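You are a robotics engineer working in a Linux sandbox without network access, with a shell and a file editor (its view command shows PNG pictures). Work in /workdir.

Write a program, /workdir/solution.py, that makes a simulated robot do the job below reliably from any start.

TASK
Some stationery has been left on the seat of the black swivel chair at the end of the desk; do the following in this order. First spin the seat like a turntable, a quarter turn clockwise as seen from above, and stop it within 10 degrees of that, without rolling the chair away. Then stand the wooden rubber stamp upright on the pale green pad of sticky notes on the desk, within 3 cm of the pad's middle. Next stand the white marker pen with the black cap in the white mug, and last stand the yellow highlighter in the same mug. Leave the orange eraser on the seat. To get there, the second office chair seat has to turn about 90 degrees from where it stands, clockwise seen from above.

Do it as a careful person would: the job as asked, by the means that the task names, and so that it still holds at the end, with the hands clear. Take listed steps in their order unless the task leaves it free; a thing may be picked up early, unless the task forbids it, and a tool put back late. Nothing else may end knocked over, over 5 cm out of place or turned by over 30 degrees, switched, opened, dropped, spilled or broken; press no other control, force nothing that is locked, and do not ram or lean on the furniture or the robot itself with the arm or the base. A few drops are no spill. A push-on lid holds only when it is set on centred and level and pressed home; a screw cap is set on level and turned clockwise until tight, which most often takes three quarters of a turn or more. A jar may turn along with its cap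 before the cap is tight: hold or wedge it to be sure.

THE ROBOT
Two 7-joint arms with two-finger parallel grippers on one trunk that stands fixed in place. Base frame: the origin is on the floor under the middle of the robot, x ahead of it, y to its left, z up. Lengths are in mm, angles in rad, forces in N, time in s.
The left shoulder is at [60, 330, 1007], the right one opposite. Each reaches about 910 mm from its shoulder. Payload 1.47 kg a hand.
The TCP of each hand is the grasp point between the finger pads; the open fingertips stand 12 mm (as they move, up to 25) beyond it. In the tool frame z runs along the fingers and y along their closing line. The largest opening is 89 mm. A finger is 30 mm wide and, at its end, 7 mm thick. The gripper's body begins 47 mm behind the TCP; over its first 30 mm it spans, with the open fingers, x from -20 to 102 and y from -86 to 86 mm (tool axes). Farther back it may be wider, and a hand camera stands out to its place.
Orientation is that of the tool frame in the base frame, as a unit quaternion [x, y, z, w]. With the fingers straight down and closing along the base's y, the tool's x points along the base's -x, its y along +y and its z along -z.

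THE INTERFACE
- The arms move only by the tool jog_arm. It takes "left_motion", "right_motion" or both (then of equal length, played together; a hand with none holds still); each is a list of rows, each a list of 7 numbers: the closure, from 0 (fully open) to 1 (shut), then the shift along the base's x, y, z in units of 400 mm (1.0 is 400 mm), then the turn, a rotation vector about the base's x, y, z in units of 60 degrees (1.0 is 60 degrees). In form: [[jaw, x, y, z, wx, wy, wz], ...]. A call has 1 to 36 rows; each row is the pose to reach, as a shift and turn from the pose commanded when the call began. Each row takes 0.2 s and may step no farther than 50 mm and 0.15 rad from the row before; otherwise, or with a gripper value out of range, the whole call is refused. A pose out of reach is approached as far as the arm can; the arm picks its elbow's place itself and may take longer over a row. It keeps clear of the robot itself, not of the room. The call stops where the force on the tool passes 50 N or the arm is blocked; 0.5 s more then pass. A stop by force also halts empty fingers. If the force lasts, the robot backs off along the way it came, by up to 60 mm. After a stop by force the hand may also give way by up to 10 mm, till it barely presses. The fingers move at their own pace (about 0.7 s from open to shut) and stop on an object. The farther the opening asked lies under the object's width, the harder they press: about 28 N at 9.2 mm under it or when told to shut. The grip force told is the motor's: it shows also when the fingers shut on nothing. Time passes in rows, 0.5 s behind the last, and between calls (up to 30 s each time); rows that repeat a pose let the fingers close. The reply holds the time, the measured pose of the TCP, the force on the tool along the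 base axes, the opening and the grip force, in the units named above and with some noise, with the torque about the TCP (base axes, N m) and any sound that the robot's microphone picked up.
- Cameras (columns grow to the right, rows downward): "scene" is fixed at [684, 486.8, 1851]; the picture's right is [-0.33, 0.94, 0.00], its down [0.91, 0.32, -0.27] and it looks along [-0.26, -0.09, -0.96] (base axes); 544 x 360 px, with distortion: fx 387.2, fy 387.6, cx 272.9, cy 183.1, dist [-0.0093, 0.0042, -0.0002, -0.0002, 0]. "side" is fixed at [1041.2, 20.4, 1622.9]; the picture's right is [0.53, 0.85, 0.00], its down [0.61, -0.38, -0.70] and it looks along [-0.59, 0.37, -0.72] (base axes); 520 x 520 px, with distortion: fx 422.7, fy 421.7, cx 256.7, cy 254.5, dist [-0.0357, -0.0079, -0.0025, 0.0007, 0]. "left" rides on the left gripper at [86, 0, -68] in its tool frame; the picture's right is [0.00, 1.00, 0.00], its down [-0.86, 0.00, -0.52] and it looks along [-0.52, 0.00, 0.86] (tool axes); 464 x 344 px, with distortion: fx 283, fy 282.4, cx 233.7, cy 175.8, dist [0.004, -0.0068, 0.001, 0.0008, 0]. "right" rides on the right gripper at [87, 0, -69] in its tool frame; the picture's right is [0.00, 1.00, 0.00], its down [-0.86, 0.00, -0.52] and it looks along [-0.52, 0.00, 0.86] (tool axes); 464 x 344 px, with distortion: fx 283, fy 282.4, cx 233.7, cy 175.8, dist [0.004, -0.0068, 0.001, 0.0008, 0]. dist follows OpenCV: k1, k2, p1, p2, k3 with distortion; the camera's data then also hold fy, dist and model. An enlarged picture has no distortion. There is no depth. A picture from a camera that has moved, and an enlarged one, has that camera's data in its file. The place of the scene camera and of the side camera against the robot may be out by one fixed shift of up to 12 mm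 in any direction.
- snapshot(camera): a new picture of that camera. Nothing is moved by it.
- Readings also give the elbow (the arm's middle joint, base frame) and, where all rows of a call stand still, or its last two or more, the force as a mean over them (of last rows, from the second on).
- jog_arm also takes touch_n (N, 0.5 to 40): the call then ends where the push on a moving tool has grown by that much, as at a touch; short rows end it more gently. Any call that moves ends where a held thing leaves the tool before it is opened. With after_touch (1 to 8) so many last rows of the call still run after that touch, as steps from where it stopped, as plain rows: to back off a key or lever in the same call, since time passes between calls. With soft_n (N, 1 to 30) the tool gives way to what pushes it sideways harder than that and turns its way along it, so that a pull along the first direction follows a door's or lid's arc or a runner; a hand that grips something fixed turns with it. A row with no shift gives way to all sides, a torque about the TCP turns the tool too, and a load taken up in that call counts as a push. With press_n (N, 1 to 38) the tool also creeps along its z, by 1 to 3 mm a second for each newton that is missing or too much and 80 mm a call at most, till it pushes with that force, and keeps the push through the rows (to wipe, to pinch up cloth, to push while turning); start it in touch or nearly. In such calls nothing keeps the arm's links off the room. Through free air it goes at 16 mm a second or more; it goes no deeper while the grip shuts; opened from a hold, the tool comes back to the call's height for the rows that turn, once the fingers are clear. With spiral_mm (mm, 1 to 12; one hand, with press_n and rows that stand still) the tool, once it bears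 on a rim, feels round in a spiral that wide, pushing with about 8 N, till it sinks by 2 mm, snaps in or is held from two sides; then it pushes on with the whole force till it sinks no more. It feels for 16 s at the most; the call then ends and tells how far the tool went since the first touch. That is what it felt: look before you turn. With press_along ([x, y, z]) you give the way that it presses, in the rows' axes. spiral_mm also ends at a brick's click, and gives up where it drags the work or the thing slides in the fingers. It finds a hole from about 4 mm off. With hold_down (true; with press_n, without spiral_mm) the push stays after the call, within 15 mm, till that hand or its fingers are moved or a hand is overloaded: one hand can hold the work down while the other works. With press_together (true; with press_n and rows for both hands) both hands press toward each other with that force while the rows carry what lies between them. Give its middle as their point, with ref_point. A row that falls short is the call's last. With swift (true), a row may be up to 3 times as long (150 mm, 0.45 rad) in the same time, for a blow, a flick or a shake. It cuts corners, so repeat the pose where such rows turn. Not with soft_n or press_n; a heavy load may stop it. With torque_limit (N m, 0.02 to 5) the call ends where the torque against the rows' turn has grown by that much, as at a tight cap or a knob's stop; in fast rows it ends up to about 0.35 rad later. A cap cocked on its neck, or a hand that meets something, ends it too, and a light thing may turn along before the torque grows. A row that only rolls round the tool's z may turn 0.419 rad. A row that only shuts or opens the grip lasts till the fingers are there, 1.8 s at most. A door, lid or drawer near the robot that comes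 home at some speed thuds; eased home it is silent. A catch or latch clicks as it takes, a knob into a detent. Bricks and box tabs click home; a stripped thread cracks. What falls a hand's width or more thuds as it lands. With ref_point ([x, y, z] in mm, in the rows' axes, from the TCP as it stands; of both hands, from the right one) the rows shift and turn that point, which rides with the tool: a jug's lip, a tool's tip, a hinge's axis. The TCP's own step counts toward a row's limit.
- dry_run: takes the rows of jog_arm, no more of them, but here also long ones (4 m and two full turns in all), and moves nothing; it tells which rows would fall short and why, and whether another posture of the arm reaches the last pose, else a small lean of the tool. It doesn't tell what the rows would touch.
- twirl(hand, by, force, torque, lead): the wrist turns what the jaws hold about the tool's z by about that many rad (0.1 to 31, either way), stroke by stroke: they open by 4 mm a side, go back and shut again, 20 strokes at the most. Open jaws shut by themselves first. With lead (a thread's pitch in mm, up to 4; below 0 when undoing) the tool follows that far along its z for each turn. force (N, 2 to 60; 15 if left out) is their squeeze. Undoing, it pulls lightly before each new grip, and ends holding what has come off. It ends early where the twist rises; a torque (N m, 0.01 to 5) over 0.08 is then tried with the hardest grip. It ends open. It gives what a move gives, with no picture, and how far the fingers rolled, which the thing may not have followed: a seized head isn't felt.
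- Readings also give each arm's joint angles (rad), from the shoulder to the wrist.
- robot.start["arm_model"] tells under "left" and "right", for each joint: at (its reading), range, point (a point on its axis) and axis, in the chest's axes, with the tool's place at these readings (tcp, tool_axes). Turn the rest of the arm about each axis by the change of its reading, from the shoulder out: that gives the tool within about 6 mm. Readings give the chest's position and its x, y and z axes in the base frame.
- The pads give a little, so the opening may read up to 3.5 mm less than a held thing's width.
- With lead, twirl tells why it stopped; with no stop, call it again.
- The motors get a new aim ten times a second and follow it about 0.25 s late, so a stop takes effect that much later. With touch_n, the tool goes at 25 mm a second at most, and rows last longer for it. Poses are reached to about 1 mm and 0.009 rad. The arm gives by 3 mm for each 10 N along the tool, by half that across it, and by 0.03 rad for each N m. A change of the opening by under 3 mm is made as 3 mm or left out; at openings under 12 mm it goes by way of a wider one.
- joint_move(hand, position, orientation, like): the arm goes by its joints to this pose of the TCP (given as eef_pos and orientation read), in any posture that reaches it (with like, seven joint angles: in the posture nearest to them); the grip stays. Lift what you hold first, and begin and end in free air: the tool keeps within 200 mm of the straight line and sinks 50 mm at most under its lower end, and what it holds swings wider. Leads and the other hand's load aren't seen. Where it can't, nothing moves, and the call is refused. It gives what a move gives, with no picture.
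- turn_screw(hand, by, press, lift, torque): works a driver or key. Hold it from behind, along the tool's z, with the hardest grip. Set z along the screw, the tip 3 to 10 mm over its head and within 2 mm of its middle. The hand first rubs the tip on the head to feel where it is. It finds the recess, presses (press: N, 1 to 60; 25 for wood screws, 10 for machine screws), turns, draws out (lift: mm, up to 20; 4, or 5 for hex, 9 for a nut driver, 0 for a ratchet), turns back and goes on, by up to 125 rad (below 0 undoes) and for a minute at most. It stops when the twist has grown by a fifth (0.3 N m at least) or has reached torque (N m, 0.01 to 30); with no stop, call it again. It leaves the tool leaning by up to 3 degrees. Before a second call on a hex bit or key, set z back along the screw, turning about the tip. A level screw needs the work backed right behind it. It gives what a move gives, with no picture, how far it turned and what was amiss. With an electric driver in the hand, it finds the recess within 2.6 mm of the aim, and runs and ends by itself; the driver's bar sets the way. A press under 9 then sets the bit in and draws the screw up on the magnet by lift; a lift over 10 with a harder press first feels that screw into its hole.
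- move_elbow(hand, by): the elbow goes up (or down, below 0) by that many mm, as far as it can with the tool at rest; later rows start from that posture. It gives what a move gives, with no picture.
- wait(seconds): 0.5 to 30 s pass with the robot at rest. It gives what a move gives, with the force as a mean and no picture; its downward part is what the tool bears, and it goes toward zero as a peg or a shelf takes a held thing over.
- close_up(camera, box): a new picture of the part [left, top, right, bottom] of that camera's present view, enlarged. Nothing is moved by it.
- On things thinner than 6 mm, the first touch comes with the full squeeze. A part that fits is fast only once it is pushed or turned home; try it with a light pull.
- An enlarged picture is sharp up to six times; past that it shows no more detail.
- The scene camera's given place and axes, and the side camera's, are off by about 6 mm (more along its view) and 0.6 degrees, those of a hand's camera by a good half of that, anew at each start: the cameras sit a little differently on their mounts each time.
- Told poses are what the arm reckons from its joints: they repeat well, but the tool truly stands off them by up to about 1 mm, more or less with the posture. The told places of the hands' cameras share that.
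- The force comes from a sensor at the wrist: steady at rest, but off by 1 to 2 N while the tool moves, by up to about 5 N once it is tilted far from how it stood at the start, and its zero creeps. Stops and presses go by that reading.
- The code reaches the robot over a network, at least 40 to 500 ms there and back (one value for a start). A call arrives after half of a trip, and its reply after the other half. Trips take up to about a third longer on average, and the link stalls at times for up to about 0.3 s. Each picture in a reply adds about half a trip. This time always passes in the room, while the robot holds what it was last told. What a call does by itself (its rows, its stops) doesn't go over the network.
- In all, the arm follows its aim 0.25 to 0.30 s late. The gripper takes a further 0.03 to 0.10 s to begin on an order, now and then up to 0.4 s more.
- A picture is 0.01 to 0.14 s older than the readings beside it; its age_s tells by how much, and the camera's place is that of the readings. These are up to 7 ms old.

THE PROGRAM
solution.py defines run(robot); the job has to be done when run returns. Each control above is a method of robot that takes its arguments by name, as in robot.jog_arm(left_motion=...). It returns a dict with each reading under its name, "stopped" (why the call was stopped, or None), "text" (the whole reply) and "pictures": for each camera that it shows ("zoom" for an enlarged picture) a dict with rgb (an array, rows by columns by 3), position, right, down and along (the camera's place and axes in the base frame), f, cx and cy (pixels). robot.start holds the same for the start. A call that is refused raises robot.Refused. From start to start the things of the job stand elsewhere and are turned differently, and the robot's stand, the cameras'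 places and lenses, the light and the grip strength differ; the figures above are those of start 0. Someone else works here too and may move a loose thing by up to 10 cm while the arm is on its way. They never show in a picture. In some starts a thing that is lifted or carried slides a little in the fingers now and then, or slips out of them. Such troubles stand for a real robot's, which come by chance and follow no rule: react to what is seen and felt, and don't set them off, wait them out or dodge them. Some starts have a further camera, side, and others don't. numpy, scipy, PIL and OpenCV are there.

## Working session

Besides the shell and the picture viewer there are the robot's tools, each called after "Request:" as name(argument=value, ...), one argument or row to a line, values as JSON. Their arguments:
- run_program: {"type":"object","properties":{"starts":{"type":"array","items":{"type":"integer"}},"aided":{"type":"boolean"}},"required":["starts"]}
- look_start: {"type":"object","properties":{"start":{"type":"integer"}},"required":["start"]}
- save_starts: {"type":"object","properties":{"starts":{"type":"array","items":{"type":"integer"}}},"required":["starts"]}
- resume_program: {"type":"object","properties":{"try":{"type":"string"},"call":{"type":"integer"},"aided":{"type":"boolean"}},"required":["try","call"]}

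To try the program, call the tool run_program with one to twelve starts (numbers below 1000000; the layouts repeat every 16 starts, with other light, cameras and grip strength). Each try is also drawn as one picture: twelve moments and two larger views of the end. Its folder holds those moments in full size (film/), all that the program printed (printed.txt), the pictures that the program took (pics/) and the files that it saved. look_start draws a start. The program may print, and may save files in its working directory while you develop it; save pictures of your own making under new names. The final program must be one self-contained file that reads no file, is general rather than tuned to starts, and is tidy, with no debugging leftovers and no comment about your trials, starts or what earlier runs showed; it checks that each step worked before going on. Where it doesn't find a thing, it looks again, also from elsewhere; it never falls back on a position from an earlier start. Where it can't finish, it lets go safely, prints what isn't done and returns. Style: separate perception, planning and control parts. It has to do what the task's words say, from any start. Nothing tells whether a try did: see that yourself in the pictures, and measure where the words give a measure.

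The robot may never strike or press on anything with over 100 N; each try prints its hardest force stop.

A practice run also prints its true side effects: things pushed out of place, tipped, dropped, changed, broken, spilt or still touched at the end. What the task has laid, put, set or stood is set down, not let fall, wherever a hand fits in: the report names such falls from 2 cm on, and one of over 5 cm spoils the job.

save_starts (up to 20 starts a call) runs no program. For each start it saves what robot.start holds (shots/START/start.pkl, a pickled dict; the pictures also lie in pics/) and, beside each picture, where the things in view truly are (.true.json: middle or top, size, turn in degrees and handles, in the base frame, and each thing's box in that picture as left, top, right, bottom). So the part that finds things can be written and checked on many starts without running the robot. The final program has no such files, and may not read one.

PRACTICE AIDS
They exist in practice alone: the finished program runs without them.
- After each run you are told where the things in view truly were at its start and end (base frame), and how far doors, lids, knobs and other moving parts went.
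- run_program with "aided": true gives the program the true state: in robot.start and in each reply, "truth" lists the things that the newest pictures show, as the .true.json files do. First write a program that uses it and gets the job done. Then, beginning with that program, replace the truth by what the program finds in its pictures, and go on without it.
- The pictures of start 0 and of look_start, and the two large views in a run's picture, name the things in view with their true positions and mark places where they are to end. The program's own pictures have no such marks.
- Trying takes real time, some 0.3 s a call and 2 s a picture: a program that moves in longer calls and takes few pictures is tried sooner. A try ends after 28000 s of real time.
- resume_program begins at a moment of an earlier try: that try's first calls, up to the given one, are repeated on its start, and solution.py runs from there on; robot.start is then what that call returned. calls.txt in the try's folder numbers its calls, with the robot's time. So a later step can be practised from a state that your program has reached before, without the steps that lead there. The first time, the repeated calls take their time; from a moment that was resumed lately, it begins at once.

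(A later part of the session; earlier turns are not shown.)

Request:
run_program(
  starts=[527,528,529,530],
)

```text
start 527: the program ran to its end; ended at 265 s after 152 calls; force stops 0; side effects: none; picture: runs/036_start527/film.png
truly, at the start (base frame, mm): second office chair seat middle [500.0, 550.0, 591.0], turned to 90.0 degrees (shut 0.0, open 90.0); rubber stamp middle [620.0, 450.0, 505.0], turned -90.0 degrees; sticky notes middle [329.0, 1.0, 755.0], turned 101.0 degrees; marker pen middle [392.0, 503.0, 475.0], turned -45.0 degrees; mug middle [583.0, -166.0, 797.0], turned -68.0 degrees; highlighter middle [563.0, 307.0, 474.0], turned 116.0 degrees
truly, at the end (base frame, mm): second office chair seat middle [601.0, 449.0, 591.0], turned to -0.4 degrees (shut 0.0, open 90.0); rubber stamp middle [332.0, -3.0, 799.0], turned -101.0 degrees; sticky notes middle [329.0, 1.0, 755.0], turned 101.0 degrees; marker pen middle [589.0, -164.0, 824.0], turned -36.0 degrees; mug middle [583.0, -166.0, 797.0], turned -68.0 degrees; highlighter middle [569.0, -159.0, 813.0], turned -61.0 degrees
truly, parts that move: second office chair seat turns from 0 (shut) to 90 (open) degrees: 90 at the start, -0.4 to 90 on the way, -0.4 at the end
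Done: the seat is turned, the stamp stands on the pad and both pens stand in the mug.

start 528: the program ran to its end; ended at 272 s after 155 calls; force stops 0; side effects: none; picture: runs/036_start528/film.png
truly, at the start (base frame, mm): second office chair seat middle [500.0, 550.0, 591.0], turned to 90.0 degrees (shut 0.0, open 90.0); rubber stamp middle [663.0, 439.0, 505.0], turned -90.0 degrees; sticky notes middle [463.0, 28.0, 755.0], turned 25.0 degrees; marker pen middle [356.0, 414.0, 475.0], turned -136.0 degrees; mug middle [626.0, 23.0, 797.0], turned -27.0 degrees; highlighter middle [375.0, 262.0, 474.0], turned -118.0 degrees
truly, at the end (base frame, mm): second office chair seat middle [600.0, 447.0, 591.0], turned to -1.8 degrees (shut 0.0, open 90.0); rubber stamp middle [462.0, 21.0, 799.0], turned -88.0 degrees; sticky notes middle [463.0, 28.0, 755.0], turned 25.0 degrees; marker pen middle [628.0, 23.0, 823.0], turned 168.0 degrees; mug middle [626.0, 23.0, 797.0], turned -27.0 degrees; highlighter middle [627.0, 40.0, 817.0], turned -16.0 degrees
truly, parts that move: second office chair seat turns from 0 (shut) to 90 (open) degrees: 90 at the start, -1.8 to 90.4 on the way, -1.8 at the end
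Done: the seat is turned, the stamp stands on the pad and both pens stand in the mug.

start 529: the program ran to its end; ended at 363 s after 185 calls; force stops 0; side effects: none; picture: runs/036_start529/film.png
truly, at the start (base frame, mm): second office chair seat middle [500.0, 550.0, 591.0], turned to 90.0 degrees (shut 0.0, open 90.0); rubber stamp middle [386.0, 480.0, 505.0], turned -90.0 degrees; sticky notes middle [347.0, -170.0, 755.0], turned 64.0 degrees; marker pen middle [445.0, 613.0, 475.0], turned 25.0 degrees; mug middle [576.0, -173.0, 797.0], turned -143.0 degrees; highlighter middle [677.0, 369.0, 474.0], turned -46.0 degrees
truly, at the end (base frame, mm): second office chair seat middle [600.0, 448.0, 591.0], turned to -1.2 degrees (shut 0.0, open 90.0); rubber stamp middle [340.0, -174.0, 799.0], turned 109.0 degrees; sticky notes middle [347.0, -170.0, 755.0], turned 64.0 degrees; marker pen middle [603.0, -177.0, 824.0], turned 143.0 degrees; mug middle [576.0, -173.0, 797.0], turned -143.0 degrees; highlighter middle [596.0, -159.0, 812.0], turned 165.0 degrees
truly, parts that move: second office chair seat turns from 0 (shut) to 90 (open) degrees: 90 at the start, -1.2 to 90.3 on the way, -1.2 at the end
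Setback: the marker pen slipped out of the fingers.
Setback: the marker pen slipped out of the fingers.
Done: the seat is turned, the stamp stands on the pad and both pens stand in the mug.

start 530: the program ran to its end; ended at 289 s after 166 calls; force stops 0; side effects: none; picture: runs/036_start530/film.png
truly, at the start (base frame, mm): second office chair seat middle [600.0, 350.0, 591.0], turned to 90.0 degrees (shut 0.0, open 90.0); rubber stamp middle [579.0, 221.0, 505.0], turned -90.0 degrees; sticky notes middle [475.0, -328.0, 755.0], turned 158.0 degrees; marker pen middle [484.0, 215.0, 475.0], turned -114.0 degrees; mug middle [727.0, -208.0, 797.0], turned -79.0 degrees; highlighter middle [742.0, 115.0, 474.0], turned 19.0 degrees
truly, at the end (base frame, mm): second office chair seat middle [700.0, 249.0, 591.0], turned to -0.6 degrees (shut 0.0, open 90.0); rubber stamp middle [475.0, -332.0, 799.0], turned -130.0 degrees; sticky notes middle [475.0, -328.0, 755.0], turned 158.0 degrees; marker pen middle [737.0, -203.0, 824.0], turned -40.0 degrees; mug middle [727.0, -208.0, 797.0], turned -79.0 degrees; highlighter middle [721.0, -194.0, 817.0], turned 155.0 degrees
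truly, parts that move: second office chair seat turns from 0 (shut) to 90 (open) degrees: 90 at the start, -0.6 to 90 on the way, -0.6 at the end
Setback: the highlighter slipped out of the fingers.
Done: the seat is turned, the stamp stands on the pad and both pens stand in the mug.
```

```bash
cd /workdir; python3 - <<'E'
import cv2,numpy as np,glob
ds=sorted(glob.glob('runs/035_*')+glob.glob('runs/036_*'),key=lambda d:int(d[-3:]))
a=[];b=[]
for d in ds:
    f=cv2.imread(d+'/film.png')[400:600,960:1280].copy(); cv2.putText(f,d[-3:],(270,18),0,0.6,(0,255,255),2); a.append(f)
cv2.imwrite('/tmp/a.png',np.vstack([np.hstack(a[k:k+4]) for k in range(0,16,4)]))
for d in ds:
    z=sorted(glob.glob(d+'/pics/*_zoom.png'))[-1]
    f=cv2.resize(cv2.imread(z),(260,193),interpolation=cv2.INTER_AREA); cv2.putText(f,d[-3:],(4,18),0,0.6,(0,255,255),2); b.append(f)
cv2.imwrite('/tmp/b.png',np.vstack([np.hstack(b[k:k+4]) for k in range(0,16,4)]))
E
md5sum solution.py my/final_v2.py
```

```text
e1254a9a98897bbe4b3a643d950c80d3  solution.py
e1254a9a98897bbe4b3a643d950c80d3  my/final_v2.py
```

View /tmp/a.png

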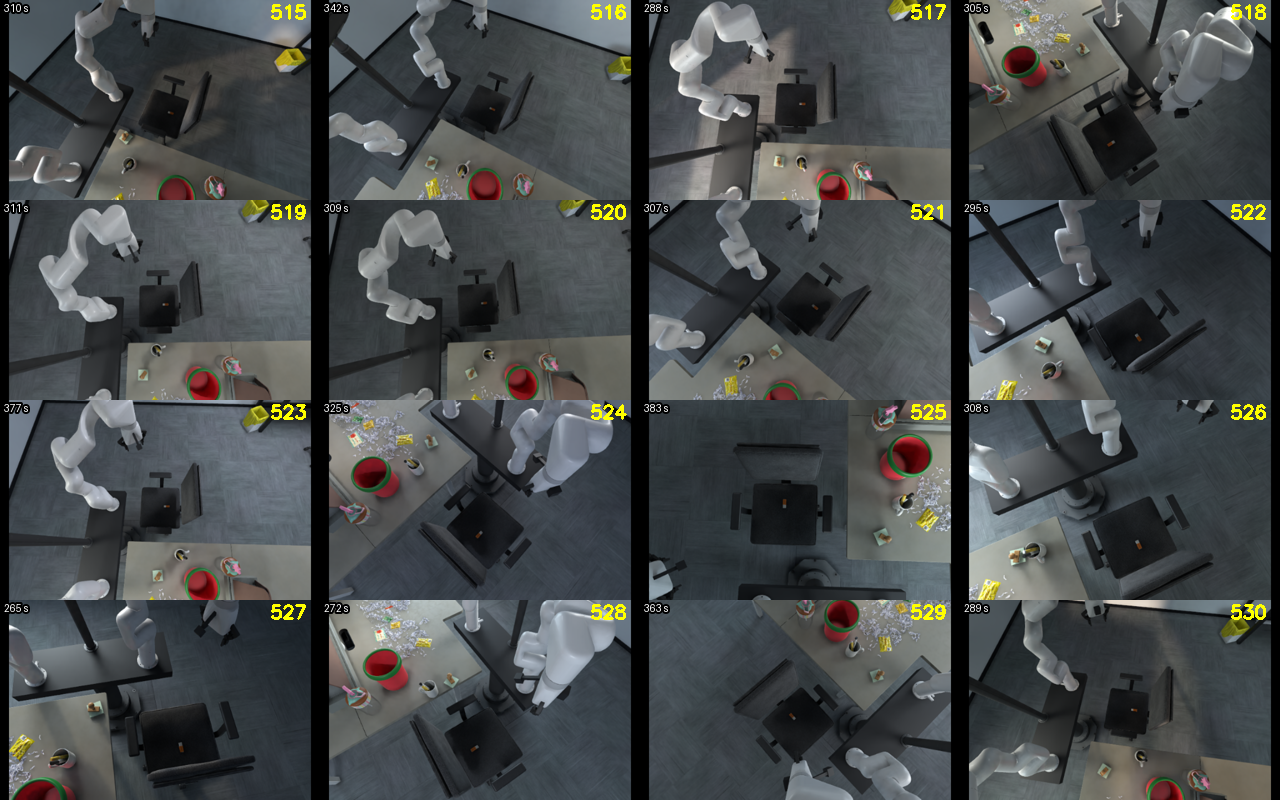

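View /tmp/b.png

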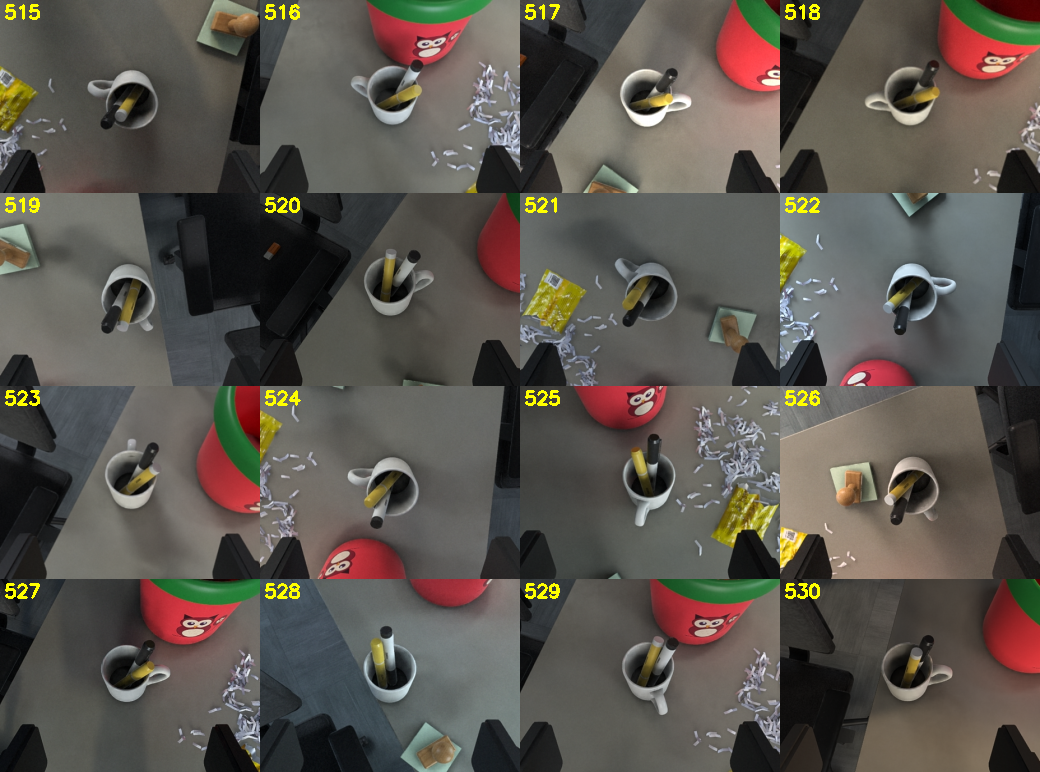

